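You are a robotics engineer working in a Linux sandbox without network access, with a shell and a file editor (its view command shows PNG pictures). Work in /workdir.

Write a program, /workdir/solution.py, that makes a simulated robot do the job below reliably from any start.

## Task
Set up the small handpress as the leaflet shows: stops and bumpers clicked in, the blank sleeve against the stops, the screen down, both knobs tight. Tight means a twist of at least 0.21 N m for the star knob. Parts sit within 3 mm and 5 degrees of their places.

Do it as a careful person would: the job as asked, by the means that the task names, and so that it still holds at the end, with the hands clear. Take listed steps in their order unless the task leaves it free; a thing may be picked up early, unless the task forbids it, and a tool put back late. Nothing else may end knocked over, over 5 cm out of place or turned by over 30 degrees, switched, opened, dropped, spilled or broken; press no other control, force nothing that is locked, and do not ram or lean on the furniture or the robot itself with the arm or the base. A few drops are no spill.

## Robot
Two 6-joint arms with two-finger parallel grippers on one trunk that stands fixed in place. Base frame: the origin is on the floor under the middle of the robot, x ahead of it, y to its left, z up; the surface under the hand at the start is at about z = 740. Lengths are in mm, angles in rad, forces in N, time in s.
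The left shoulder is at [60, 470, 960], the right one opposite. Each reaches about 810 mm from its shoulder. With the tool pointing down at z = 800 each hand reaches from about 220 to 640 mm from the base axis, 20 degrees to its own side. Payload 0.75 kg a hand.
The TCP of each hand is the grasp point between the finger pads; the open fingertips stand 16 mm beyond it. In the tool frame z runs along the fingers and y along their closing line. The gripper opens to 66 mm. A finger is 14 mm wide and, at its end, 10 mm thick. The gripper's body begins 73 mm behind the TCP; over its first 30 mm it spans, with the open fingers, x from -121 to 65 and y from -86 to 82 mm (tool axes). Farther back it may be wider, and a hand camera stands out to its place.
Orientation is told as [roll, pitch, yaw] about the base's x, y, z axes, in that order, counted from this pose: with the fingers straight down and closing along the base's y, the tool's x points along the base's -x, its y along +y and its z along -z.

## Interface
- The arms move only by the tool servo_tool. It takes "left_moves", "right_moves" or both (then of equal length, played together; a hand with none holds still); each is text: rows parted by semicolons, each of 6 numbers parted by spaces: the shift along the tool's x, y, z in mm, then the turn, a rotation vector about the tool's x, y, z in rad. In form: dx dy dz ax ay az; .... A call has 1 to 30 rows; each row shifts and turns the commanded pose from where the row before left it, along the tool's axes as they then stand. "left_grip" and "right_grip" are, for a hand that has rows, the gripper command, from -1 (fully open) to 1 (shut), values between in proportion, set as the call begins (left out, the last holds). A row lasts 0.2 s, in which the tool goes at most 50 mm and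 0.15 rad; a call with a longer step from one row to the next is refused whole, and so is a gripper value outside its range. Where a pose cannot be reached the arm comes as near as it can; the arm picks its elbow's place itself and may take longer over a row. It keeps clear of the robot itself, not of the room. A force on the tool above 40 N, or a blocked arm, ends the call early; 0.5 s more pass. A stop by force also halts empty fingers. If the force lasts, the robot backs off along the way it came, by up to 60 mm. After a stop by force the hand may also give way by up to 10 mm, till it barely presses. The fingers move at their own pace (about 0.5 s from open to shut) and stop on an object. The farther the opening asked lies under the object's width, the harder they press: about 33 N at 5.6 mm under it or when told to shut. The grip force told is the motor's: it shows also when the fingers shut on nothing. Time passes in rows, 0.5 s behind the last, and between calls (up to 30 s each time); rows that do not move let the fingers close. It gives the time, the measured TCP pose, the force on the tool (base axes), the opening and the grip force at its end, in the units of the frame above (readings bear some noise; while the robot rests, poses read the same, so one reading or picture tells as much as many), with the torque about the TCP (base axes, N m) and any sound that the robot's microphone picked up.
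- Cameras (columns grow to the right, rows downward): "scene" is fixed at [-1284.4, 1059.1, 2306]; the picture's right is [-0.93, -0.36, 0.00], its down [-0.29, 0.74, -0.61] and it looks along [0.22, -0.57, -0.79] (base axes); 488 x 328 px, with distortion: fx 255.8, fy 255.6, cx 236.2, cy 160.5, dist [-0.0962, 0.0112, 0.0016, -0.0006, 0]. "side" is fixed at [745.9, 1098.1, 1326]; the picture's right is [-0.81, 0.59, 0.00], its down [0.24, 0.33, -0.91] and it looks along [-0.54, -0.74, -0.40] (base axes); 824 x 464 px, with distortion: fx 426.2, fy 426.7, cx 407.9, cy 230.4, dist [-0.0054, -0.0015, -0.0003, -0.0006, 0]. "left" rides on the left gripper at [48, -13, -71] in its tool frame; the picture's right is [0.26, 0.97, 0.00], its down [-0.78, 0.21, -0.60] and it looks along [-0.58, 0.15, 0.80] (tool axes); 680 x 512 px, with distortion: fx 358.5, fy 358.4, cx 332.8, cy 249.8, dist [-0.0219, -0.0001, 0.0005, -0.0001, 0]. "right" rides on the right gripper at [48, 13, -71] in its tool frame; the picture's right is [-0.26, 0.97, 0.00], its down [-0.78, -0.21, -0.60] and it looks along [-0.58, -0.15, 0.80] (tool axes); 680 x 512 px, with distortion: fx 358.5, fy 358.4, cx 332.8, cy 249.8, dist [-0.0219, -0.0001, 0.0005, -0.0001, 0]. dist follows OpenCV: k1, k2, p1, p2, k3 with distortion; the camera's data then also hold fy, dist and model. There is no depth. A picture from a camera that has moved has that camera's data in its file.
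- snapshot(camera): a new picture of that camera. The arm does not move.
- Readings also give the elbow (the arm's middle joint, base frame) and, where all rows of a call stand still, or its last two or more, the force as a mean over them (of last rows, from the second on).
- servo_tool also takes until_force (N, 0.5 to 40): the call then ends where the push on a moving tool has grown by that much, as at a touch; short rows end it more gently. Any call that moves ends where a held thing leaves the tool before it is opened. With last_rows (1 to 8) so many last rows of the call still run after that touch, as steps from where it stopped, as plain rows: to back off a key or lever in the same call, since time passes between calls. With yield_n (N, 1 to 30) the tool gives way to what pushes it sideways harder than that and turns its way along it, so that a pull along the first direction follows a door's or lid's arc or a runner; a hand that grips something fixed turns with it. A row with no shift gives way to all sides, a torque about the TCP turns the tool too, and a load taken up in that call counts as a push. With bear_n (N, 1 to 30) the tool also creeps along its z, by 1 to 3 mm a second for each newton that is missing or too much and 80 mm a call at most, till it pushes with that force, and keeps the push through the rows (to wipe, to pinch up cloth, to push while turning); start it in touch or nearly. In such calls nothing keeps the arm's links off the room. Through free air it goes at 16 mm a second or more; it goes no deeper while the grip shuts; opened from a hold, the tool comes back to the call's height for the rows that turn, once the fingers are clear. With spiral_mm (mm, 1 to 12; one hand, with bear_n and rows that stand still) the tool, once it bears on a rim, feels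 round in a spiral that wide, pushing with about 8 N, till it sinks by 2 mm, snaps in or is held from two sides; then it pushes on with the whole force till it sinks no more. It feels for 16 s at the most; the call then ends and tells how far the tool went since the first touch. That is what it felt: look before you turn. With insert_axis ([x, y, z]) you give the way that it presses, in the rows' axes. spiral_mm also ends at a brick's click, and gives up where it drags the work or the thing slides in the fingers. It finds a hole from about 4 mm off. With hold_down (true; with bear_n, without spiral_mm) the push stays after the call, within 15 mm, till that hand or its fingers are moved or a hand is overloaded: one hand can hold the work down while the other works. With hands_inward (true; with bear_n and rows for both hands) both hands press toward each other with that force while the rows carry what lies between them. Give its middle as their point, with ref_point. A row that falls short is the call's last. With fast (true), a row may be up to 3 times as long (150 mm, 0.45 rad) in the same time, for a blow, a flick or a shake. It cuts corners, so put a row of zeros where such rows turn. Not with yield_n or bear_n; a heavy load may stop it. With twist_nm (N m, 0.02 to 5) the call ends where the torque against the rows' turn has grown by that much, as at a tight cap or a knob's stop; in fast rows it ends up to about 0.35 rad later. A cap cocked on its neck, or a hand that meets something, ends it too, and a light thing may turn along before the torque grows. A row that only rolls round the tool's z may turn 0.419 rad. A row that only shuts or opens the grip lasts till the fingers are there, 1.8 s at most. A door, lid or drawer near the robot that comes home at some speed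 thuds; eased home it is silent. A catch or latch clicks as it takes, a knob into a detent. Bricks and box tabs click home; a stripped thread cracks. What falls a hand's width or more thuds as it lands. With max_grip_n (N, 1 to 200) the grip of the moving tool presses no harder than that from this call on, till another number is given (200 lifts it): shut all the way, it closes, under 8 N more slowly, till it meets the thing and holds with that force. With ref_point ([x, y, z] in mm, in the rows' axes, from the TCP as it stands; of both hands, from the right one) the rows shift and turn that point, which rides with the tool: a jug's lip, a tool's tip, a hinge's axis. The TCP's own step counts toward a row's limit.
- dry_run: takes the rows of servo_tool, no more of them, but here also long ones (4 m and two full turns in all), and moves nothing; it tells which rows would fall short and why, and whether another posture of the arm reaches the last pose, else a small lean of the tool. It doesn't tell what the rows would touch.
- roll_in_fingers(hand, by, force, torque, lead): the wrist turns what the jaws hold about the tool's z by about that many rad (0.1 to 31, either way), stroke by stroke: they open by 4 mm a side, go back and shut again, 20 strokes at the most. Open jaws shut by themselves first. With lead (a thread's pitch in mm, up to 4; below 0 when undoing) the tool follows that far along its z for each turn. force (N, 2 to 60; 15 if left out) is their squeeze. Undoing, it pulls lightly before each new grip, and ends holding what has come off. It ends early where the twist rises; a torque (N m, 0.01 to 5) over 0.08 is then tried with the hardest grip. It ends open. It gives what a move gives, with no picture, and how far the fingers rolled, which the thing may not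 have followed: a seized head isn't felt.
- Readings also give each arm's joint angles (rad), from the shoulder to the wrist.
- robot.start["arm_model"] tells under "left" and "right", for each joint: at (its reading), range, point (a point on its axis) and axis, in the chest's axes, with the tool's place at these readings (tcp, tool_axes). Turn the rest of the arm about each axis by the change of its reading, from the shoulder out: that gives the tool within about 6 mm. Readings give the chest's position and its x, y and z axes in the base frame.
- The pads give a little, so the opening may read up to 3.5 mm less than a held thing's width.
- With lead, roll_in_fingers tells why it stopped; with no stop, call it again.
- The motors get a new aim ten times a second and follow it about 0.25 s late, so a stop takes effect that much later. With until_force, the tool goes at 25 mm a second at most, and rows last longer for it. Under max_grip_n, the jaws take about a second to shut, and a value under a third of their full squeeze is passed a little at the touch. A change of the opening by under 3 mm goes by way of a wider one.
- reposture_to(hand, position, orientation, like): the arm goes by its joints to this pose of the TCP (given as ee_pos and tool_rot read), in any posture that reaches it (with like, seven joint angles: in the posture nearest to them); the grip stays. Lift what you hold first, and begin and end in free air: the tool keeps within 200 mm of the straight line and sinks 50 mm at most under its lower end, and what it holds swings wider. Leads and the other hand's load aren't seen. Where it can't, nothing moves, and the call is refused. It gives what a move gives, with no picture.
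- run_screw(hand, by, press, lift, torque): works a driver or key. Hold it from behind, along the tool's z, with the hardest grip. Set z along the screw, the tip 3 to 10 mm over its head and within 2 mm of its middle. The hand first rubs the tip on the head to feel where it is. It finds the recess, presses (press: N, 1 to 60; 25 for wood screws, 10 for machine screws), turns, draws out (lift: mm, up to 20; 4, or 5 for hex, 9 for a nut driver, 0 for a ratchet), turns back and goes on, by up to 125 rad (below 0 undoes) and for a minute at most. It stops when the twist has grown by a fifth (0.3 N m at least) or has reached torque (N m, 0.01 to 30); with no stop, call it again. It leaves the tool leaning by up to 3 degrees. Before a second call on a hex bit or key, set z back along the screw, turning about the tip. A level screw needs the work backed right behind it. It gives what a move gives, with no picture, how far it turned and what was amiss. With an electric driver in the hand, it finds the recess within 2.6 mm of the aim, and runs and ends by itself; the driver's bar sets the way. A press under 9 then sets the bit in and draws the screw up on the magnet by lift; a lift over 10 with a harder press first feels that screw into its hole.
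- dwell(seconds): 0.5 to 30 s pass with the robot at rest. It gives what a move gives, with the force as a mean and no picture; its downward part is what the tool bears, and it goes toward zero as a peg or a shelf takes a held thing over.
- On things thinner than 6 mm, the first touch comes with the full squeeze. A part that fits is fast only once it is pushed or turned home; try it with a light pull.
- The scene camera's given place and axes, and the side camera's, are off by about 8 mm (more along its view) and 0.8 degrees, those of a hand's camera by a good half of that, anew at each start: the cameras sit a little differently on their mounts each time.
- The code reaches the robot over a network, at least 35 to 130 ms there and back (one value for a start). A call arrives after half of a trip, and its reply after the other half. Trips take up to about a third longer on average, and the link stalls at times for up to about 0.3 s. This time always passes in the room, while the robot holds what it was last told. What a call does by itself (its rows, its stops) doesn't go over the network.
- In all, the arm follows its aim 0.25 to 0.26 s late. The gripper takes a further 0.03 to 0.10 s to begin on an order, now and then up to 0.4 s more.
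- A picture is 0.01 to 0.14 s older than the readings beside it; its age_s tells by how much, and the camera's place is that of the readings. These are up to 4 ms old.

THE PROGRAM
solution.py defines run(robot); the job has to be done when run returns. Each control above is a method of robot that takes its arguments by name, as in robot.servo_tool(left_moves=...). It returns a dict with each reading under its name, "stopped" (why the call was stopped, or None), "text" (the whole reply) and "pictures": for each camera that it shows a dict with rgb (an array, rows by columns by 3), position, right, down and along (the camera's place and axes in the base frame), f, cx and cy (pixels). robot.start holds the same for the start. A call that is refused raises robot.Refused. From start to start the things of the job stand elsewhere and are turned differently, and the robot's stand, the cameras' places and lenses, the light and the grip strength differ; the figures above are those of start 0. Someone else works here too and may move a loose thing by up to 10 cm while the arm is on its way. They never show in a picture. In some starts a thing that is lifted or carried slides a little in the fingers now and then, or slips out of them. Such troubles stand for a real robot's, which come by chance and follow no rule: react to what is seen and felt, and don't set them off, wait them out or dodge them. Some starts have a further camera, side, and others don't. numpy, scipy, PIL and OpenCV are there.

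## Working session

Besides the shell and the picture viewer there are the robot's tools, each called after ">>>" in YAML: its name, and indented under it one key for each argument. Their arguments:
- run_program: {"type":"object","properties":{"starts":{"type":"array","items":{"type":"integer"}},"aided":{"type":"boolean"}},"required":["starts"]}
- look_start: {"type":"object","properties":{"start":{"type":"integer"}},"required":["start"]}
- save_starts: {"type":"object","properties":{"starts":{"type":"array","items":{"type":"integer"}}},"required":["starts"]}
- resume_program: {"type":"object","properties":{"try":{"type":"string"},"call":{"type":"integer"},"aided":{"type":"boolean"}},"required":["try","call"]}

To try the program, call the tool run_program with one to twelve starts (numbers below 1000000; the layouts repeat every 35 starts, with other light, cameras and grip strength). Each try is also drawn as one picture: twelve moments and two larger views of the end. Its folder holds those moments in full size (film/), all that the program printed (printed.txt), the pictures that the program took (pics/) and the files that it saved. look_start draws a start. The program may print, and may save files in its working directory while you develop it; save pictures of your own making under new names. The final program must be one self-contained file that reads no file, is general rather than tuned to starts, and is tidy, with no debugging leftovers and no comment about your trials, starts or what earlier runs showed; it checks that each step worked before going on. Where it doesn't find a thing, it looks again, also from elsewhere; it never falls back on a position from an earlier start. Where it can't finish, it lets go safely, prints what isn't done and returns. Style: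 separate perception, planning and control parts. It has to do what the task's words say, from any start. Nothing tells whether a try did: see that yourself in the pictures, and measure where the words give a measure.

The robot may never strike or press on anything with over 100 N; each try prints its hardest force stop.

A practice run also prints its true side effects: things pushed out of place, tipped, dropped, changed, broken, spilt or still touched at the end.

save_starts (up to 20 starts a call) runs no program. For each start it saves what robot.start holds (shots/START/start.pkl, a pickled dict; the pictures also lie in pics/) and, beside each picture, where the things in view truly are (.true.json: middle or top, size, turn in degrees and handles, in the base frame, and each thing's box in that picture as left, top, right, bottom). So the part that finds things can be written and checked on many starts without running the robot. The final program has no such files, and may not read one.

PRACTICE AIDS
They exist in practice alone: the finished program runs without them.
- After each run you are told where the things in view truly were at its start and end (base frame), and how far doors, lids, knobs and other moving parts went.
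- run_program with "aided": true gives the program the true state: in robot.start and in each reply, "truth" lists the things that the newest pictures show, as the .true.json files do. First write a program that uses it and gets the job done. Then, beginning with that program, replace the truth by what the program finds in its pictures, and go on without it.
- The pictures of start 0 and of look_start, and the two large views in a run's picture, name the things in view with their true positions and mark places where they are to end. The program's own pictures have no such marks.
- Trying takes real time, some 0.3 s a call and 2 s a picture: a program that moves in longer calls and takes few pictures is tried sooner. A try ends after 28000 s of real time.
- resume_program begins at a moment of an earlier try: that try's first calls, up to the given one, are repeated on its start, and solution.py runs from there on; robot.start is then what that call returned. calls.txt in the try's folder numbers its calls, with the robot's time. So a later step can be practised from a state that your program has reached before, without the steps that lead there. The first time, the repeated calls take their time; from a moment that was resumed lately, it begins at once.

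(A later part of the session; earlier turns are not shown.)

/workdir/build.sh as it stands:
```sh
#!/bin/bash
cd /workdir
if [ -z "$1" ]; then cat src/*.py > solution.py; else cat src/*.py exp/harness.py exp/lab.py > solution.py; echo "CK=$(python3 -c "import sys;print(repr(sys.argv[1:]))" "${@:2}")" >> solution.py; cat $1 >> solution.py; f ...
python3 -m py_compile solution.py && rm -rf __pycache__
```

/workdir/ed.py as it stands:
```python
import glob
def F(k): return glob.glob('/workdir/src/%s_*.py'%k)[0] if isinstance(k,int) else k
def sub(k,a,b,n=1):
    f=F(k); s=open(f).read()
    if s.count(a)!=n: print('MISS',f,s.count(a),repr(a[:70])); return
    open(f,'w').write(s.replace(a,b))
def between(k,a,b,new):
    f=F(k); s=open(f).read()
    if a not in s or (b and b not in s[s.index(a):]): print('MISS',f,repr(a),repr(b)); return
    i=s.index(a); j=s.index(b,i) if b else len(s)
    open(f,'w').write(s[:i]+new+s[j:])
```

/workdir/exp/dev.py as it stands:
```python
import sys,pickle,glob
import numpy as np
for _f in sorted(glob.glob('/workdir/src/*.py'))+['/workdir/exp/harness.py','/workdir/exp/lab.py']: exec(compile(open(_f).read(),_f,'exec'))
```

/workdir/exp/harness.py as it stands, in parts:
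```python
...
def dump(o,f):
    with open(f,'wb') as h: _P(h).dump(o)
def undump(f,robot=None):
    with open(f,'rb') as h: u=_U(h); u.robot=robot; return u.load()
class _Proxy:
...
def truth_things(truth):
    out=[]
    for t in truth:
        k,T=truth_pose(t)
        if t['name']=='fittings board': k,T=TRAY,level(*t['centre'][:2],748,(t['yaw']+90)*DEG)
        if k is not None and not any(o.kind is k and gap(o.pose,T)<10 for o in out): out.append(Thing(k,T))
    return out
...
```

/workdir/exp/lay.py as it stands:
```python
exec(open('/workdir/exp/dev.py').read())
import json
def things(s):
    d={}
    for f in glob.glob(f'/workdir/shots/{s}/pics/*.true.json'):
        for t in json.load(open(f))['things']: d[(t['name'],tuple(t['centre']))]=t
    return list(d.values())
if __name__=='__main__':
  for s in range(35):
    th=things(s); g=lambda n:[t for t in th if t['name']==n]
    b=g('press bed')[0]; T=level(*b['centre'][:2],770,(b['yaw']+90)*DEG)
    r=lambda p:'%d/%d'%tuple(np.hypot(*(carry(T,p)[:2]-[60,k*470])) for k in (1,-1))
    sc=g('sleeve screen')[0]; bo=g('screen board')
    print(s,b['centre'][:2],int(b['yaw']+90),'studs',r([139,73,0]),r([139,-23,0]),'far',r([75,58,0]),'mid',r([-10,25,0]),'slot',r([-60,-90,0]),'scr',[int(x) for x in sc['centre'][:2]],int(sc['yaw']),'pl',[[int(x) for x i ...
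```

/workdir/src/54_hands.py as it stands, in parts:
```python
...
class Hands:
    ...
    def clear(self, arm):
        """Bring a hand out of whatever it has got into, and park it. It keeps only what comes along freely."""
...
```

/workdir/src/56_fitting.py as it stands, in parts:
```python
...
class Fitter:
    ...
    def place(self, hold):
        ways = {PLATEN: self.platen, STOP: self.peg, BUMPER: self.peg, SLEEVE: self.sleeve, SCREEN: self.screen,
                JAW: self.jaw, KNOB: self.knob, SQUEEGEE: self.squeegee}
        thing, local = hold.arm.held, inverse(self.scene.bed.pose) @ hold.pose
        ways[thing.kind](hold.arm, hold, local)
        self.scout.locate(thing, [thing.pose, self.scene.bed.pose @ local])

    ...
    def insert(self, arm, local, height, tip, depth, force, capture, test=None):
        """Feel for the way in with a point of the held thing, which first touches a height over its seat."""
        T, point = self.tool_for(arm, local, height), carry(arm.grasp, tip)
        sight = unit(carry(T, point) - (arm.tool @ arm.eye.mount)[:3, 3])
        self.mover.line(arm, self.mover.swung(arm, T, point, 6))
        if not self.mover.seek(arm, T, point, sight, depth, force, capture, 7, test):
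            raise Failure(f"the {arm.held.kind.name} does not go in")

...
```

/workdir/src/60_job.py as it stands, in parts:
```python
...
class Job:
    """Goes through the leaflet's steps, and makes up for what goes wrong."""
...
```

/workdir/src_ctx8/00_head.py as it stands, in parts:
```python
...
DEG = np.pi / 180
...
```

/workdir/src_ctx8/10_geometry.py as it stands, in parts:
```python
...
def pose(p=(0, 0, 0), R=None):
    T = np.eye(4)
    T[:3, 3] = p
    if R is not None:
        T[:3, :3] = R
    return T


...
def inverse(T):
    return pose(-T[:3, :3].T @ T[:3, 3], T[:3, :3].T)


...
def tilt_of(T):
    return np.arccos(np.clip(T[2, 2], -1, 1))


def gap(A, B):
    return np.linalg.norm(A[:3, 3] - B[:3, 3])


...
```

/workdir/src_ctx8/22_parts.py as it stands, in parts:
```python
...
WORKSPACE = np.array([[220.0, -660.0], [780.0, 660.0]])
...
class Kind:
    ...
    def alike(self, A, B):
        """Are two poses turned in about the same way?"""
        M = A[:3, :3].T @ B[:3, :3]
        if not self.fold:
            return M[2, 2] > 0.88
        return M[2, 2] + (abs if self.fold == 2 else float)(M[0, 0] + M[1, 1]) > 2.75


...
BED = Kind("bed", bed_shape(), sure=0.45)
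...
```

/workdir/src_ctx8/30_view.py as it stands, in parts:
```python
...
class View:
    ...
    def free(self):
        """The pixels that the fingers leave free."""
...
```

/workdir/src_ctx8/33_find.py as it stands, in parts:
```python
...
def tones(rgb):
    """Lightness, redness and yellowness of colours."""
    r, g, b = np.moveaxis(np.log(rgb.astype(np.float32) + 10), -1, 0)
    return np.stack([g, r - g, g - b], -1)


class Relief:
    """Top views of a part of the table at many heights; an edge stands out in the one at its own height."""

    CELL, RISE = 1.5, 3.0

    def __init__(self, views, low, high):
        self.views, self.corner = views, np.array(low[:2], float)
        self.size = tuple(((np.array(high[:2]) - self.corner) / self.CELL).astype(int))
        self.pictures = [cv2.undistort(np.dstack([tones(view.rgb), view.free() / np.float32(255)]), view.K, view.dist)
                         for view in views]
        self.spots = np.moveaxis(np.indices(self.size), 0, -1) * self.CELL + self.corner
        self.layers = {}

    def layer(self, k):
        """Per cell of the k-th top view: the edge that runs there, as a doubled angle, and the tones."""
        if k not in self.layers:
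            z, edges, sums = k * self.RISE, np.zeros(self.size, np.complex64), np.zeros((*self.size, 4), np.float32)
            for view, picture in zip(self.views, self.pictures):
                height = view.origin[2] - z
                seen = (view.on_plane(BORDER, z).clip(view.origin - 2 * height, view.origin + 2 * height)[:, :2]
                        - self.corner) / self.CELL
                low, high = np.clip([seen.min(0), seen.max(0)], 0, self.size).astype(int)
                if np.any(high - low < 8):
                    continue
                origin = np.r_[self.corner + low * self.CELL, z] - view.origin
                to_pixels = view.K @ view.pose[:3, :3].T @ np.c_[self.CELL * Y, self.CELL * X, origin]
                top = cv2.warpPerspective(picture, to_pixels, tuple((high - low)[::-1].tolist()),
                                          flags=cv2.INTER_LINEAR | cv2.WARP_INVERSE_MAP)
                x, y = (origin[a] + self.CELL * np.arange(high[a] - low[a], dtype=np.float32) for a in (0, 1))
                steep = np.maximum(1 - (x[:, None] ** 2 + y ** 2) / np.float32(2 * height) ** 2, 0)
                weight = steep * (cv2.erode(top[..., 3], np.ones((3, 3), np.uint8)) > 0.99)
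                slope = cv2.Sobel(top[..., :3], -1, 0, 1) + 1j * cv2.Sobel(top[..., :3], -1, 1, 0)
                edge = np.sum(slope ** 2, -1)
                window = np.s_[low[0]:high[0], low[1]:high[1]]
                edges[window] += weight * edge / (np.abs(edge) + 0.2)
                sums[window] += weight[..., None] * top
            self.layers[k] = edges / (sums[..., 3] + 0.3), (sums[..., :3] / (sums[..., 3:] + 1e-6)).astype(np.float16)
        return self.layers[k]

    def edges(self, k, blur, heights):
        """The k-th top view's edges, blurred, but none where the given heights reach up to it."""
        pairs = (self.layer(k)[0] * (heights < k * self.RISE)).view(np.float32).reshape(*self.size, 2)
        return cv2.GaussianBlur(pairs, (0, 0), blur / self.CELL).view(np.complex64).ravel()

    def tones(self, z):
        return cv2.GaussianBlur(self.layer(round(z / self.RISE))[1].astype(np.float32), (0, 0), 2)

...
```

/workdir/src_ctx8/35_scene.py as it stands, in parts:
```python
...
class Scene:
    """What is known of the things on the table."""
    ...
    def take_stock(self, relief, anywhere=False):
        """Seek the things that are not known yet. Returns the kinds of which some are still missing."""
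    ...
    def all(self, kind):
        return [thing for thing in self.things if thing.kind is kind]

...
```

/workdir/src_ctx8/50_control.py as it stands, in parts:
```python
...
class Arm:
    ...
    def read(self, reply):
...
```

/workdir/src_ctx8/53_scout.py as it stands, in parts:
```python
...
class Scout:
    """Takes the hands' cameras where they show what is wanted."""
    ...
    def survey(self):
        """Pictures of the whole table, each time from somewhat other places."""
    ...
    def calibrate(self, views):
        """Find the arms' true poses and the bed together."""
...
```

```bash
cd /workdir && cat > /tmp/e2.py <<'EOF'
import sys; sys.path.insert(0,'/workdir')
from ed import *
sub(33,'    CELL, RISE = 1.5, 3.0\n','    CELL, RISE = 1.5, 3.0\n    UNIT = np.float32(4096)     # the pictures\' tones are kept as whole numbers\n')
sub(33,'''        self.pictures = [cv2.undistort(np.dstack([tones(view.rgb), view.free() / np.float32(255)]), view.K, view.dist)
                         for view in views]
''','''        self.pictures = [cv2.undistort((self.UNIT * np.dstack([tones(view.rgb), view.free() > 0])).astype(np.int16),
                                       view.K, view.dist) for view in views]
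''')
sub(33,'flags=cv2.INTER_LINEAR | cv2.WARP_INVERSE_MAP)','flags=cv2.INTER_LINEAR | cv2.WARP_INVERSE_MAP) / self.UNIT')
sub(33,'''            self.layers[k] = edges / (sums[..., 3] + 0.3), (sums[..., :3] / (sums[..., 3:] + 1e-6)).astype(np.float16)
''','''            pairs = (edges / (sums[..., 3] + 0.3)).view(np.float32).reshape(*self.size, 2)
            coarse = cv2.pyrDown(sums[..., :3] / (sums[..., 3:] + 1e-6))
            self.layers[k] = pairs.astype(np.float16), coarse.astype(np.float16)
''')
sub(33,"pairs = (self.layer(k)[0] * (heights < k * self.RISE)).view(np.float32).reshape(*self.size, 2)","pairs = self.layer(k)[0].astype(np.float32) * (heights < k * self.RISE)[..., None]")
sub(33,"return cv2.GaussianBlur(self.layer(round(z / self.RISE))[1].astype(np.float32), (0, 0), 2)","""coarse = self.layer(round(z / self.RISE))[1].astype(np.float32)
        return cv2.GaussianBlur(cv2.pyrUp(coarse, dstsize=self.size[::-1]), (0, 0), 1.4)""")
EOF
python3 /tmp/e2.py; cat > exp/sv.py <<'EOF'
def run(robot):
    J=Job(_Proxy(robot)); dump((J.scout.survey(),None),'survey.pkl')
EOF
cat > exp/f5.py <<'EOF'
exec(open('/workdir/exp/dev.py').read())
import re,resource,os
exec(open('/workdir/exp/lay.py').read().split('\n',1)[1].split('if __name')[0])
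L=[]; log=lambda *a:L.append(' '.join(map(str,a)))
for f in sys.argv[1:]:
    n=int(f.split('start')[1])%35
    views,truth=undump('/workdir/runs/%s/survey.pkl'%f); t0=time.process_time(); L.clear()
    eyes=list(dict.fromkeys(v.eye for v in views))
    for e in eyes: e.told_mount=getattr(e,'told_mount',e.mount)
    S=Scene(); sc=Scout(types.SimpleNamespace(arms=[types.SimpleNamespace(eye=e) for e in eyes]),None,S)
    try: sc.calibrate(views)
    except Failure as e: print(n,'FAIL',e,L); continue
    miss=S.take_stock(Relief(views,*WORKSPACE)); os.makedirs('/workdir/scenes',exist_ok=True); dump(S,'/workdir/scenes/%d.pkl'%n)
    th=truth_things(things(n)); W=S.bed.pose@inverse([t for t in th if t.kind is BED][0].pose); out=[]
    for t in S.things:
        c=[W@o.pose for o in th if o.kind is t.kind]
        if not c: continue
        T=min(c,key=lambda T:gap(T,t.pose)); ok=gap(t.pose,T)<3.5 and (t.kind.alike(T,t.pose) or not t.kind.fold) and abs(tilt_of(T)-tilt_of(t.pose))<.1
        if not ok and (gap(t.pose,T)<30 or len(c)==len(S.all(t.kind))): out.append('%s!(%s d%.0f t%.0f/%.0f)'%(t.kind.name,t.place.round(),gap(t.pose,T),tilt_of(t.pose)/DEG,tilt_of(T)/DEG))
    print(n,[k.name for k in miss],*out,'|',*[l.split()[1][:2]+' '+' '.join(x[2:] for x in re.findall(r'-?0\.\d\d(?= \[)',l)) for l in L if 'search' in l],'%.0fs'%(time.process_time()-t0),'%.0fMB'%(resource.getrusage(resource.RUSAGE_SELF).ru_maxrss/1e3),flush=True)
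    for l in L:
        if any('search '+k.name in l for k in miss): print(n,l)
    del views
EOF
./build.sh exp/sv.py; export OMP_NUM_THREADS=1 OPENBLAS_NUM_THREADS=1
(python3 exp/f5.py 046_start0 046_start1 046_start12 046_start16 008_start4 039_start5 > v/d0.txt 2>&1 &) ; (python3 exp/f5.py 046_start17 046_start23 046_start29 046_start7 008_start8 011_start15 > v/d1.txt 2>&1 &) ; sleep 1
```

```text
(no output)
```

>>> run_program:
  starts: [2,3,6,9,10,11,13,14,18,19,20,21]

```text
start 2: the program ran to its end; ended at 36 s after 36 calls; force stops 0; side effects: none; picture: runs/051_start2/film.png
truly, at the start (base frame, mm): press bed middle [522.0, 100.0, 761.0], turned -90.0 degrees; glass platen middle [511.0, 333.0, 762.0], turned -85.0 degrees; blank sleeve middle [503.0, -318.0, 759.0], turned -2.0 degrees; sleeve screen middle [500.0, 472.0, 768.0], turned -85.0 degrees; clamp jaw middle [477.0, -184.0, 752.0], turned -7.0 degrees; clamp jaw middle [697.0, -181.0, 748.0], turned 43.0 degrees; small squeegee middle [631.0, -210.0, 787.0], turned -92.0 degrees; register stop middle [323.0, -57.0, 746.0], turned -64.0 degrees; register stop middle [438.0, -61.0, 746.0], turned -44.0 degrees; register stop middle [462.0, -133.0, 754.0], turned -4.0 degrees; screen bumper middle [511.0, -59.0, 747.0], turned -116.0 degrees; screen bumper middle [627.0, -124.0, 755.0], turned 116.0 degrees; star knob middle [422.0, -174.0, 759.0], turned -92.0 degrees; star knob middle [343.0, -210.0, 759.0], turned -47.0 degrees; fittings board middle [506.0, -221.0, 754.0], turned -92.0 degrees
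truly, at the end (base frame, mm): press bed middle [522.0, 100.0, 761.0], turned -90.0 degrees; glass platen middle [511.0, 333.0, 762.0], turned -85.0 degrees; blank sleeve middle [503.0, -318.0, 759.0], turned -2.0 degrees; sleeve screen middle [500.0, 472.0, 768.0], turned -85.0 degrees; clamp jaw middle [477.0, -184.0, 752.0], turned -7.0 degrees; clamp jaw middle [697.0, -181.0, 748.0], turned 43.0 degrees; small squeegee middle [631.0, -210.0, 787.0], turned -92.0 degrees; screen bumper middle [627.0, -124.0, 755.0], turned 116.0 degrees; star knob middle [422.0, -174.0, 759.0], turned -92.0 degrees; star knob middle [343.0, -210.0, 759.0], turned -47.0 degrees; screen board middle [504.0, 430.0, 749.0], turned -85.0 degrees; fittings board middle [506.0, -221.0, 754.0], turned -92.0 degrees; green t-shirt middle [548.0, 737.0, 766.0]
truly, parts that move: screen hinge turns from 0 (shut) to 65 (open) degrees: -0 at the start, -0 to -0 on the way, -0 at the end

start 3: the program ran to its end; ended at 32 s after 32 calls; force stops 0; side effects: none; picture: runs/051_start3/film.png
truly, at the start (base frame, mm): press bed middle [472.0, -50.0, 761.0], turned -90.0 degrees; glass platen middle [450.0, 192.0, 762.0], turned -88.0 degrees; blank sleeve middle [474.0, -487.0, 759.0], turned 0.0 degrees; sleeve screen middle [476.0, 384.0, 768.0], turned -91.0 degrees; clamp jaw middle [548.0, -372.0, 752.0], turned 130.0 degrees; clamp jaw middle [655.0, -383.0, 748.0], turned -137.0 degrees; small squeegee middle [599.0, -375.0, 787.0], turned -90.0 degrees; register stop middle [467.0, -215.0, 746.0], turned -52.0 degrees; register stop middle [438.0, -218.0, 746.0], turned 35.0 degrees; screen bumper middle [514.0, -304.0, 755.0], turned 2.0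 degrees; screen bumper middle [550.0, -250.0, 747.0], turned -175.0 degrees; star knob middle [426.0, -367.0, 759.0], turned -87.0 degrees; star knob middle [423.0, -426.0, 759.0], turned 101.0 degrees; fittings board middle [474.0, -390.0, 754.0], turned -90.0 degrees; screen board middle [446.0, 288.0, 749.0], turned -88.0 degrees; screen hinge middle [614.0, -25.0, 775.0], turned to -0.0 degrees (shut 0.0, open 65.0)
truly, at the end (base frame, mm): press bed middle [472.0, -50.0, 761.0], turned -90.0 degrees; glass platen middle [450.0, 192.0, 762.0], turned -88.0 degrees; blank sleeve middle [474.0, -487.0, 759.0], turned 0.0 degrees; sleeve screen middle [476.0, 384.0, 768.0], turned -91.0 degrees; clamp jaw middle [548.0, -372.0, 752.0], turned 130.0 degrees; clamp jaw middle [655.0, -383.0, 748.0], turned -137.0 degrees; small squeegee middle [599.0, -375.0, 787.0], turned -90.0 degrees; register stop middle [438.0, -218.0, 746.0], turned 35.0 degrees; star knob middle [426.0, -367.0, 759.0], turned -87.0 degrees; star knob middle [423.0, -426.0, 759.0], turned 101.0 degrees; fittings board middle [474.0, -390.0, 754.0], turned -90.0 degrees; screen board middle [446.0, 288.0, 749.0], turned -88.0 degrees; green t-shirt middle [498.0, 588.0, 766.0]
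truly, parts that move: screen hinge turns from 0 (shut) to 65 (open) degrees: -0 at the start, -0 to -0 on the way, -0 at the end

start 6: the program ran to its end; ended at 30 s after 32 calls; force stops 0; side effects: none; picture: runs/051_start6/film.png
truly, at the start (base frame, mm): press bed middle [472.0, 0.0, 761.0], turned -90.0 degrees; glass platen middle [467.0, 222.0, 762.0], turned -83.0 degrees; blank sleeve middle [462.0, -407.0, 759.0], turned 0.0 degrees; sleeve screen middle [450.0, 360.0, 768.0], turned -83.0 degrees; clamp jaw middle [384.0, -465.0, 744.0], turned 179.0 degrees; clamp jaw middle [283.0, -290.0, 750.0], turned 148.0 degrees; small squeegee middle [587.0, -295.0, 787.0], turned -90.0 degrees; register stop middle [344.0, -150.0, 746.0], turned -98.0 degrees; register stop middle [433.0, -172.0, 746.0], turned 30.0 degrees; screen bumper middle [482.0, -205.0, 761.0], turned -90.0 degrees; screen bumper middle [547.0, -152.0, 747.0], turned 51.0 degrees; star knob middle [377.0, -265.0, 759.0], turned -90.0 degrees; star knob middle [368.0, -319.0, 759.0], turned 127.0 degrees; fittings board middle [462.0, -310.0, 754.0], turned -90.0 degrees; screen hinge middle [614.0, 25.0, 775.0], turned to -0.0 degrees (shut 0.0, open 65.0)
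truly, at the end (base frame, mm): press bed middle [472.0, 0.0, 761.0], turned -90.0 degrees; glass platen middle [467.0, 222.0, 762.0], turned -83.0 degrees; blank sleeve middle [462.0, -407.0, 759.0], turned 0.0 degrees; sleeve screen middle [450.0, 360.0, 768.0], turned -83.0 degrees; clamp jaw middle [384.0, -465.0, 744.0], turned 179.0 degrees; clamp jaw middle [283.0, -290.0, 750.0], turned 148.0 degrees; small squeegee middle [587.0, -295.0, 787.0], turned -90.0 degrees; star knob middle [377.0, -265.0, 759.0], turned -90.0 degrees; star knob middle [368.0, -319.0, 759.0], turned 127.0 degrees; screen board middle [455.0, 318.0, 749.0], turned -83.0 degrees; fittings board middle [462.0, -310.0, 754.0], turned -90.0 degrees; green t-shirt middle [498.0, 637.0, 766.0]
truly, parts that move: screen hinge turns from 0 (shut) to 65 (open) degrees: -0 at the start, -0 to -0 on the way, -0 at the end

start 9: the program ran to its end; ended at 29 s after 32 calls; force stops 0; side effects: none; picture: runs/051_start9/film.png
truly, at the start (base frame, mm): press bed middle [522.0, 0.0, 761.0], turned -90.0 degrees; glass platen middle [494.0, 210.0, 762.0], turned -90.0 degrees; blank sleeve middle [501.0, -412.0, 759.0], turned 0.0 degrees; sleeve screen middle [525.0, 390.0, 768.0], turned 83.0 degrees; clamp jaw middle [634.0, -191.0, 752.0], turned 119.0 degrees; clamp jaw middle [471.0, -496.0, 744.0], turned 59.0 degrees; small squeegee middle [625.0, -300.0, 787.0], turned -90.0 degrees; register stop middle [377.0, -192.0, 754.0], turned 5.0 degrees; register stop middle [432.0, -154.0, 746.0], turned -156.0 degrees; register stop middle [501.0, -159.0, 746.0], turned -153.0 degrees; screen bumper middle [520.0, -210.0, 761.0], turned -90.0 degrees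; screen bumper middle [557.0, -161.0, 747.0], turned 40.0 degrees; star knob middle [394.0, -262.0, 759.0], turned 52.0 degrees; star knob middle [443.0, -325.0, 759.0], turned -45.0 degrees; fittings board middle [500.0, -315.0, 754.0], turned -90.0 degrees; screen board middle [493.0, 307.0, 749.0], turned -90.0 degrees
truly, at the end (base frame, mm): press bed middle [522.0, 0.0, 761.0], turned -90.0 degrees; glass platen middle [494.0, 210.0, 762.0], turned -90.0 degrees; blank sleeve middle [501.0, -412.0, 759.0], turned 0.0 degrees; sleeve screen middle [525.0, 390.0, 768.0], turned 83.0 degrees; clamp jaw middle [634.0, -191.0, 752.0], turned 119.0 degrees; clamp jaw middle [471.0, -496.0, 744.0], turned 59.0 degrees; small squeegee middle [625.0, -300.0, 787.0], turned -90.0 degrees; register stop middle [377.0, -192.0, 754.0], turned 5.0 degrees; screen bumper middle [520.0, -210.0, 761.0], turned -90.0 degrees; star knob middle [394.0, -262.0, 759.0], turned 52.0 degrees; star knob middle [443.0, -325.0, 759.0], turned -45.0 degrees; screen board middle [493.0, 307.0, 749.0], turned -90.0 degrees; fittings board middle [500.0, -315.0, 754.0], turned -90.0 degrees; green t-shirt middle [548.0, 638.0, 766.0]
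truly, parts that move: screen hinge turns from 0 (shut) to 65 (open) degrees: -0 at the start, -0 to -0 on the way, -0 at the end

start 10: the program ran to its end; ended at 30 s after 33 calls; force stops 0; side effects: none; picture: runs/051_start10/film.png
truly, at the start (base frame, mm): press bed middle [472.0, 50.0, 761.0], turned -90.0 degrees; glass platen middle [469.0, 275.0, 762.0], turned -98.0 degrees; blank sleeve middle [462.0, -357.0, 759.0], turned 0.0 degrees; sleeve screen middle [443.0, 434.0, 768.0], turned 81.0 degrees; clamp jaw middle [473.0, -417.0, 744.0], turned 155.0 degrees; clamp jaw middle [523.0, -287.0, 758.0], turned -159.0 degrees; small squeegee middle [587.0, -245.0, 787.0], turned -90.0 degrees; register stop middle [319.0, -98.0, 746.0], turned 154.0 degrees; register stop middle [412.0, -104.0, 746.0], turned -156.0 degrees; register stop middle [432.0, -155.0, 760.0], turned -90.0 degrees; screen bumper middle [498.0, -133.0, 755.0], turned 135.0 degrees; screen bumper middle [552.0, -107.0, 747.0], turned 4.0 degrees; star knob middle [393.0, -223.0, 759.0], turned 95.0 degrees; star knob middle [377.0, -283.0, 759.0], turned -90.0 degrees; fittings board middle [462.0, -260.0, 754.0], turned -90.0 degrees
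truly, at the end (base frame, mm): press bed middle [472.0, 50.0, 761.0], turned -90.0 degrees; glass platen middle [469.0, 275.0, 762.0], turned -98.0 degrees; blank sleeve middle [462.0, -357.0, 759.0], turned 0.0 degrees; sleeve screen middle [443.0, 434.0, 768.0], turned 81.0 degrees; clamp jaw middle [473.0, -417.0, 744.0], turned 155.0 degrees; clamp jaw middle [523.0, -287.0, 758.0], turned -159.0 degrees; small squeegee middle [587.0, -245.0, 787.0], turned -90.0 degrees; screen bumper middle [498.0, -133.0, 755.0], turned 135.0 degrees; star knob middle [393.0, -223.0, 759.0], turned 95.0 degrees; star knob middle [377.0, -283.0, 759.0], turned -90.0 degrees; screen board middle [483.0, 371.0, 749.0], turned -98.0 degrees; fittings board middle [462.0, -260.0, 754.0], turned -90.0 degrees; green t-shirt middle [498.0, 688.0, 766.0]
truly, parts that move: screen hinge turns from 0 (shut) to 65 (open) degrees: -0 at the start, -0 to -0 on the way, -0 at the end

start 11: the program ran to its end; ended at 30 s after 32 calls; force stops 0; side effects: none; picture: runs/051_start11/film.png
truly, at the start (base frame, mm): press bed middle [472.0, 0.0, 761.0], turned -90.0 degrees; glass platen middle [456.0, 231.0, 762.0], turned -95.0 degrees; blank sleeve middle [450.0, -434.0, 759.0], turned -7.0 degrees; sleeve screen middle [467.0, 370.0, 768.0], turned -95.0 degrees; clamp jaw middle [288.0, -361.0, 752.0], turned -60.0 degrees; clamp jaw middle [626.0, -394.0, 748.0], turned -80.0 degrees; small squeegee middle [588.0, -339.0, 787.0], turned -97.0 degrees; register stop middle [332.0, -253.0, 754.0], turned 46.0 degrees; register stop middle [427.0, -159.0, 746.0], turned 131.0 degrees; register stop middle [445.0, -230.0, 760.0], turned -97.0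 degrees; screen bumper middle [472.0, -155.0, 747.0], turned 61.0 degrees; star knob middle [383.0, -283.0, 759.0], turned -97.0 degrees; star knob middle [375.0, -350.0, 759.0], turned -97.0 degrees; fittings board middle [462.0, -338.0, 754.0], turned -97.0 degrees
truly, at the end (base frame, mm): press bed middle [472.0, 0.0, 761.0], turned -90.0 degrees; glass platen middle [456.0, 231.0, 762.0], turned -95.0 degrees; blank sleeve middle [450.0, -434.0, 759.0], turned -7.0 degrees; sleeve screen middle [467.0, 370.0, 768.0], turned -95.0 degrees; clamp jaw middle [288.0, -361.0, 752.0], turned -60.0 degrees; clamp jaw middle [626.0, -394.0, 748.0], turned -80.0 degrees; small squeegee middle [588.0, -339.0, 787.0], turned -97.0 degrees; star knob middle [383.0, -283.0, 759.0], turned -97.0 degrees; star knob middle [375.0, -350.0, 759.0], turned -97.0 degrees; screen board middle [464.0, 328.0, 749.0], turned -95.0 degrees; fittings board middle [462.0, -338.0, 754.0], turned -97.0 degrees; green t-shirt middle [498.0, 637.0, 766.0]
truly, parts that move: screen hinge turns from 0 (shut) to 65 (open) degrees: -0 at the start, -0 to -0 on the way, -0 at the end

start 13: the program ran to its end; ended at 31 s after 32 calls; force stops 0; side effects: none; picture: runs/051_start13/film.png
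truly, at the start (base frame, mm): press bed middle [472.0, 0.0, 761.0], turned -90.0 degrees; glass platen middle [468.0, 226.0, 762.0], turned -85.0 degrees; blank sleeve middle [445.0, -414.0, 759.0], turned 0.0 degrees; sleeve screen middle [456.0, 365.0, 768.0], turned -85.0 degrees; clamp jaw middle [629.0, -154.0, 744.0], turned 87.0 degrees; clamp jaw middle [505.0, -497.0, 744.0], turned -54.0 degrees; small squeegee middle [569.0, -302.0, 787.0], turned -90.0 degrees; register stop middle [300.0, -243.0, 754.0], turned 1.0 degrees; register stop middle [336.0, -192.0, 754.0], turned 71.0 degrees; register stop middle [423.0, -153.0, 746.0], turned 99.0 degrees; screen bumper middle [464.0, -212.0, 761.0], turned -90.0 degrees; screen bumper middle [547.0, -221.0, 755.0], turned -125.0 degrees; star knob middle [392.0, -289.0, 759.0], turned -25.0 degrees; star knob middle [325.0, -333.0, 759.0], turned 52.0 degrees; fittings board middle [444.0, -317.0, 754.0], turned -90.0 degrees; screen hinge middle [614.0, 25.0, 775.0], turned to -0.0 degrees (shut 0.0, open 65.0)
truly, at the end (base frame, mm): press bed middle [472.0, 0.0, 761.0], turned -90.0 degrees; glass platen middle [468.0, 226.0, 762.0], turned -85.0 degrees; blank sleeve middle [445.0, -414.0, 759.0], turned 0.0 degrees; sleeve screen middle [456.0, 365.0, 768.0], turned -85.0 degrees; clamp jaw middle [629.0, -154.0, 744.0], turned 87.0 degrees; clamp jaw middle [505.0, -497.0, 744.0], turned -54.0 degrees; small squeegee middle [569.0, -302.0, 787.0], turned -90.0 degrees; register stop middle [300.0, -243.0, 754.0], turned 1.0 degrees; register stop middle [336.0, -192.0, 754.0], turned 71.0 degrees; screen bumper middle [464.0, -212.0, 761.0], turned -90.0 degrees; screen bumper middle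 [547.0, -221.0, 755.0], turned -125.0 degrees; star knob middle [392.0, -289.0, 759.0], turned -25.0 degrees; star knob middle [325.0, -333.0, 759.0], turned 52.0 degrees; screen board middle [460.0, 323.0, 749.0], turned -85.0 degrees; fittings board middle [444.0, -317.0, 754.0], turned -90.0 degrees; green t-shirt middle [498.0, 637.0, 766.0]
truly, parts that move: screen hinge turns from 0 (shut) to 65 (open) degrees: -0 at the start, -0 to -0 on the way, -0 at the end

start 14: the program ran to its end; ended at 30 s after 32 calls; force stops 0; side effects: none; picture: runs/051_start14/film.png
truly, at the start (base frame, mm): press bed middle [472.0, 0.0, 761.0], turned -90.0 degrees; glass platen middle [462.0, 217.0, 762.0], turned -98.0 degrees; blank sleeve middle [462.0, -407.0, 759.0], turned 0.0 degrees; sleeve screen middle [481.0, 355.0, 768.0], turned -98.0 degrees; clamp jaw middle [467.0, -267.0, 759.0], turned 35.0 degrees; clamp jaw middle [476.0, -496.0, 744.0], turned -122.0 degrees; small squeegee middle [587.0, -295.0, 787.0], turned -90.0 degrees; register stop middle [293.0, -167.0, 746.0], turned 31.0 degrees; register stop middle [382.0, -205.0, 760.0], turned -90.0 degrees; register stop middle [432.0, -205.0, 760.0], turned -90.0 degrees; screen bumper middle [489.0, -174.0, 747.0], turned 118.0 degrees; screen bumper middle [532.0, -205.0, 761.0], turned -90.0 degrees; star knob middle [377.0, -265.0, 759.0], turned -90.0 degrees; star knob middle [359.0, -330.0, 759.0], turned 10.0 degrees; fittings board middle [462.0, -310.0, 754.0], turned -90.0 degrees; screen hinge middle [614.0, 25.0, 775.0], turned to -0.0 degrees (shut 0.0, open 65.0)
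truly, at the end (base frame, mm): press bed middle [472.0, 0.0, 761.0], turned -90.0 degrees; glass platen middle [462.0, 217.0, 762.0], turned -98.0 degrees; blank sleeve middle [462.0, -407.0, 759.0], turned 0.0 degrees; sleeve screen middle [481.0, 355.0, 768.0], turned -98.0 degrees; clamp jaw middle [467.0, -267.0, 759.0], turned 35.0 degrees; clamp jaw middle [476.0, -496.0, 744.0], turned -122.0 degrees; small squeegee middle [587.0, -295.0, 787.0], turned -90.0 degrees; star knob middle [377.0, -265.0, 759.0], turned -90.0 degrees; star knob middle [359.0, -330.0, 759.0], turned 10.0 degrees; fittings board middle [462.0, -310.0, 754.0], turned -90.0 degrees; screen board middle [475.0, 313.0, 749.0], turned -98.0 degrees; green t-shirt middle [498.0, 638.0, 766.0]
truly, parts that move: screen hinge turns from 0 (shut) to 65 (open) degrees: -0 at the start, -0 to -0 on the way, -0 at the end

start 18: the program ran to its end; ended at 28 s after 32 calls; force stops 0; side effects: none; picture: runs/051_start18/film.png
truly, at the start (base frame, mm): press bed middle [545.0, 3.0, 761.0], turned 90.0 degrees; glass platen middle [576.0, 229.0, 762.0], turned -86.0 degrees; blank sleeve middle [562.0, -407.0, 759.0], turned 0.0 degrees; sleeve screen middle [565.0, 368.0, 768.0], turned -86.0 degrees; clamp jaw middle [573.0, -255.0, 759.0], turned 38.0 degrees; clamp jaw middle [607.0, -477.0, 744.0], turned -16.0 degrees; small squeegee middle [687.0, -295.0, 787.0], turned -90.0 degrees; register stop middle [407.0, -231.0, 754.0], turned -151.0 degrees; register stop middle [498.0, -244.0, 754.0], turned 16.0 degrees; register stop middle [532.0, -205.0, 760.0], turned -90.0 degrees; screen bumper middle [585.0, -160.0, 747.0], turned -106.0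 degrees; screen bumper middle [679.0, -162.0, 747.0], turned 38.0 degrees; star knob middle [477.0, -265.0, 759.0], turned -90.0 degrees; star knob middle [515.0, -330.0, 759.0], turned -35.0 degrees; screen hinge middle [403.0, -21.0, 775.0], turned to -0.0 degrees (shut 0.0, open 65.0); fittings board middle [562.0, -310.0, 754.0], turned -90.0 degrees
truly, at the end (base frame, mm): press bed middle [545.0, 3.0, 761.0], turned 90.0 degrees; glass platen middle [576.0, 229.0, 762.0], turned -86.0 degrees; blank sleeve middle [562.0, -407.0, 759.0], turned 0.0 degrees; sleeve screen middle [565.0, 368.0, 768.0], turned -86.0 degrees; clamp jaw middle [573.0, -255.0, 759.0], turned 38.0 degrees; clamp jaw middle [607.0, -477.0, 744.0], turned -16.0 degrees; small squeegee middle [687.0, -295.0, 787.0], turned -90.0 degrees; register stop middle [407.0, -231.0, 754.0], turned -151.0 degrees; register stop middle [532.0, -205.0, 760.0], turned -90.0 degrees; star knob middle [477.0, -265.0, 759.0], turned -90.0 degrees; star knob middle [515.0, -330.0, 759.0], turned -35.0 degrees; screen board middle [568.0, 326.0, 749.0], turned -86.0 degrees; fittings board middle [562.0, -310.0, 754.0], turned -90.0 degrees; green t-shirt middle [598.0, 637.0, 766.0]
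truly, parts that move: screen hinge turns from 0 (shut) to 65 (open) degrees: -0 at the start, -0 to -0 on the way, -0 at the end

start 19: the program ran to its end; ended at 30 s after 33 calls; force stops 0; side effects: none; picture: runs/051_start19/film.png
truly, at the start (base frame, mm): press bed middle [472.0, 50.0, 761.0], turned -90.0 degrees; glass platen middle [476.0, 278.0, 762.0], turned -87.0 degrees; blank sleeve middle [462.0, -357.0, 759.0], turned 0.0 degrees; sleeve screen middle [468.0, 417.0, 768.0], turned -87.0 degrees; clamp jaw middle [429.0, -434.0, 744.0], turned -77.0 degrees; clamp jaw middle [645.0, -268.0, 748.0], turned -96.0 degrees; small squeegee middle [587.0, -245.0, 787.0], turned -90.0 degrees; register stop middle [377.0, -102.0, 746.0], turned -127.0 degrees; register stop middle [424.0, -104.0, 746.0], turned 23.0 degrees; screen bumper middle [482.0, -155.0, 761.0], turned -90.0 degrees; screen bumper middle [524.0, -101.0, 747.0], turned 149.0 degrees; star knob middle [353.0, -208.0, 759.0], turned 85.0 degrees; star knob middle [360.0, -272.0, 759.0], turned 43.0 degrees; fittings board middle [462.0, -260.0, 754.0], turned -90.0 degrees; screen board middle [470.0, 375.0, 749.0], turned -87.0 degrees; screen hinge middle [614.0, 75.0, 775.0], turned to -0.0 degrees (shut 0.0, open 65.0)
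truly, at the end (base frame, mm): press bed middle [472.0, 50.0, 761.0], turned -90.0 degrees; glass platen middle [476.0, 278.0, 762.0], turned -87.0 degrees; blank sleeve middle [462.0, -357.0, 759.0], turned 0.0 degrees; sleeve screen middle [468.0, 417.0, 768.0], turned -87.0 degrees; clamp jaw middle [429.0, -434.0, 744.0], turned -77.0 degrees; clamp jaw middle [645.0, -268.0, 748.0], turned -96.0 degrees; small squeegee middle [587.0, -245.0, 787.0], turned -90.0 degrees; star knob middle [353.0, -208.0, 759.0], turned 85.0 degrees; star knob middle [360.0, -272.0, 759.0], turned 43.0 degrees; screen board middle [470.0, 375.0, 749.0], turned -87.0 degrees; fittings board middle [462.0, -260.0, 754.0], turned -90.0 degrees; green t-shirt middle [498.0, 688.0, 766.0]
truly, parts that move: screen hinge turns from 0 (shut) to 65 (open) degrees: -0 at the start, -0 to -0 on the way, -0 at the end

start 20: the program ran to its end; ended at 29 s after 32 calls; force stops 0; side effects: none; picture: runs/051_start20/film.png
truly, at the start (base frame, mm): press bed middle [472.0, 0.0, 761.0], turned -90.0 degrees; glass platen middle [471.0, 242.0, 762.0], turned -88.0 degrees; blank sleeve middle [462.0, -407.0, 759.0], turned 0.0 degrees; sleeve screen middle [507.0, 376.0, 768.0], turned 98.0 degrees; clamp jaw middle [664.0, -334.0, 744.0], turned 153.0 degrees; clamp jaw middle [447.0, -151.0, 744.0], turned -168.0 degrees; small squeegee middle [587.0, -295.0, 787.0], turned -90.0 degrees; register stop middle [313.0, -231.0, 754.0], turned -179.0 degrees; register stop middle [388.0, -159.0, 746.0], turned -172.0 degrees; register stop middle [432.0, -248.0, 754.0], turned -21.0 degrees; screen bumper middle [482.0, -205.0, 761.0], turned -90.0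 degrees; screen bumper middle [540.0, -223.0, 755.0], turned 111.0 degrees; star knob middle [377.0, -265.0, 759.0], turned -90.0 degrees; star knob middle [342.0, -319.0, 759.0], turned -55.0 degrees; screen hinge middle [614.0, 25.0, 775.0], turned to -0.0 degrees (shut 0.0, open 65.0); fittings board middle [462.0, -310.0, 754.0], turned -90.0 degrees
truly, at the end (base frame, mm): press bed middle [472.0, 0.0, 761.0], turned -90.0 degrees; glass platen middle [471.0, 242.0, 762.0], turned -88.0 degrees; blank sleeve middle [462.0, -407.0, 759.0], turned 0.0 degrees; sleeve screen middle [507.0, 376.0, 768.0], turned 98.0 degrees; clamp jaw middle [664.0, -334.0, 744.0], turned 153.0 degrees; clamp jaw middle [447.0, -151.0, 744.0], turned -168.0 degrees; small squeegee middle [587.0, -295.0, 787.0], turned -90.0 degrees; register stop middle [432.0, -248.0, 754.0], turned -21.0 degrees; star knob middle [377.0, -265.0, 759.0], turned -90.0 degrees; star knob middle [342.0, -319.0, 759.0], turned -55.0 degrees; screen board middle [468.0, 339.0, 749.0], turned -88.0 degrees; fittings board middle [462.0, -310.0, 754.0], turned -90.0 degrees; green t-shirt middle [498.0, 637.0, 766.0]
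truly, parts that move: screen hinge turns from 0 (shut) to 65 (open) degrees: -0 at the start, -0 to -0 on the way, -0 at the end

start 21: the program ran to its end; ended at 29 s after 32 calls; force stops 0; side effects: none; picture: runs/051_start21/film.png
truly, at the start (base frame, mm): press bed middle [522.0, 0.0, 761.0], turned -90.0 degrees; glass platen middle [525.0, 213.0, 762.0], turned -95.0 degrees; blank sleeve middle [512.0, -407.0, 759.0], turned 0.0 degrees; sleeve screen middle [499.0, 383.0, 768.0], turned 79.0 degrees; clamp jaw middle [488.0, -351.0, 752.0], turned 16.0 degrees; clamp jaw middle [336.0, -343.0, 749.0], turned -68.0 degrees; small squeegee middle [637.0, -295.0, 787.0], turned -90.0 degrees; register stop middle [305.0, 2.0, 746.0], turned -160.0 degrees; register stop middle [442.0, -152.0, 746.0], turned -136.0 degrees; register stop middle [487.0, -164.0, 746.0], turned -105.0 degrees; screen bumper middle [532.0, -205.0, 761.0], turned -90.0 degrees; screen bumper middle [603.0, -160.0, 747.0], turned -58.0 degrees; star knob middle [447.0, -271.0, 759.0], turned -30.0 degrees; star knob middle [427.0, -333.0, 759.0], turned -90.0 degrees; fittings board middle [512.0, -310.0, 754.0], turned -90.0 degrees; screen board middle [535.0, 310.0, 749.0], turned -95.0 degrees
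truly, at the end (base frame, mm): press bed middle [522.0, 0.0, 761.0], turned -90.0 degrees; glass platen middle [525.0, 213.0, 762.0], turned -95.0 degrees; blank sleeve middle [512.0, -407.0, 759.0], turned 0.0 degrees; sleeve screen middle [499.0, 383.0, 768.0], turned 79.0 degrees; clamp jaw middle [488.0, -351.0, 752.0], turned 16.0 degrees; clamp jaw middle [336.0, -343.0, 749.0], turned -68.0 degrees; small squeegee middle [637.0, -295.0, 787.0], turned -90.0 degrees; screen bumper middle [603.0, -160.0, 747.0], turned -58.0 degrees; star knob middle [447.0, -271.0, 759.0], turned -30.0 degrees; star knob middle [427.0, -333.0, 759.0], turned -90.0 degrees; fittings board middle [512.0, -310.0, 754.0], turned -90.0 degrees; screen board middle [535.0, 310.0, 749.0], turned -95.0 degrees; green t-shirt middle [548.0, 638.0, 766.0]
truly, parts that move: screen hinge turns from 0 (shut) to 65 (open) degrees: -0 at the start, -0 to -0 on the way, -0 at the end
```

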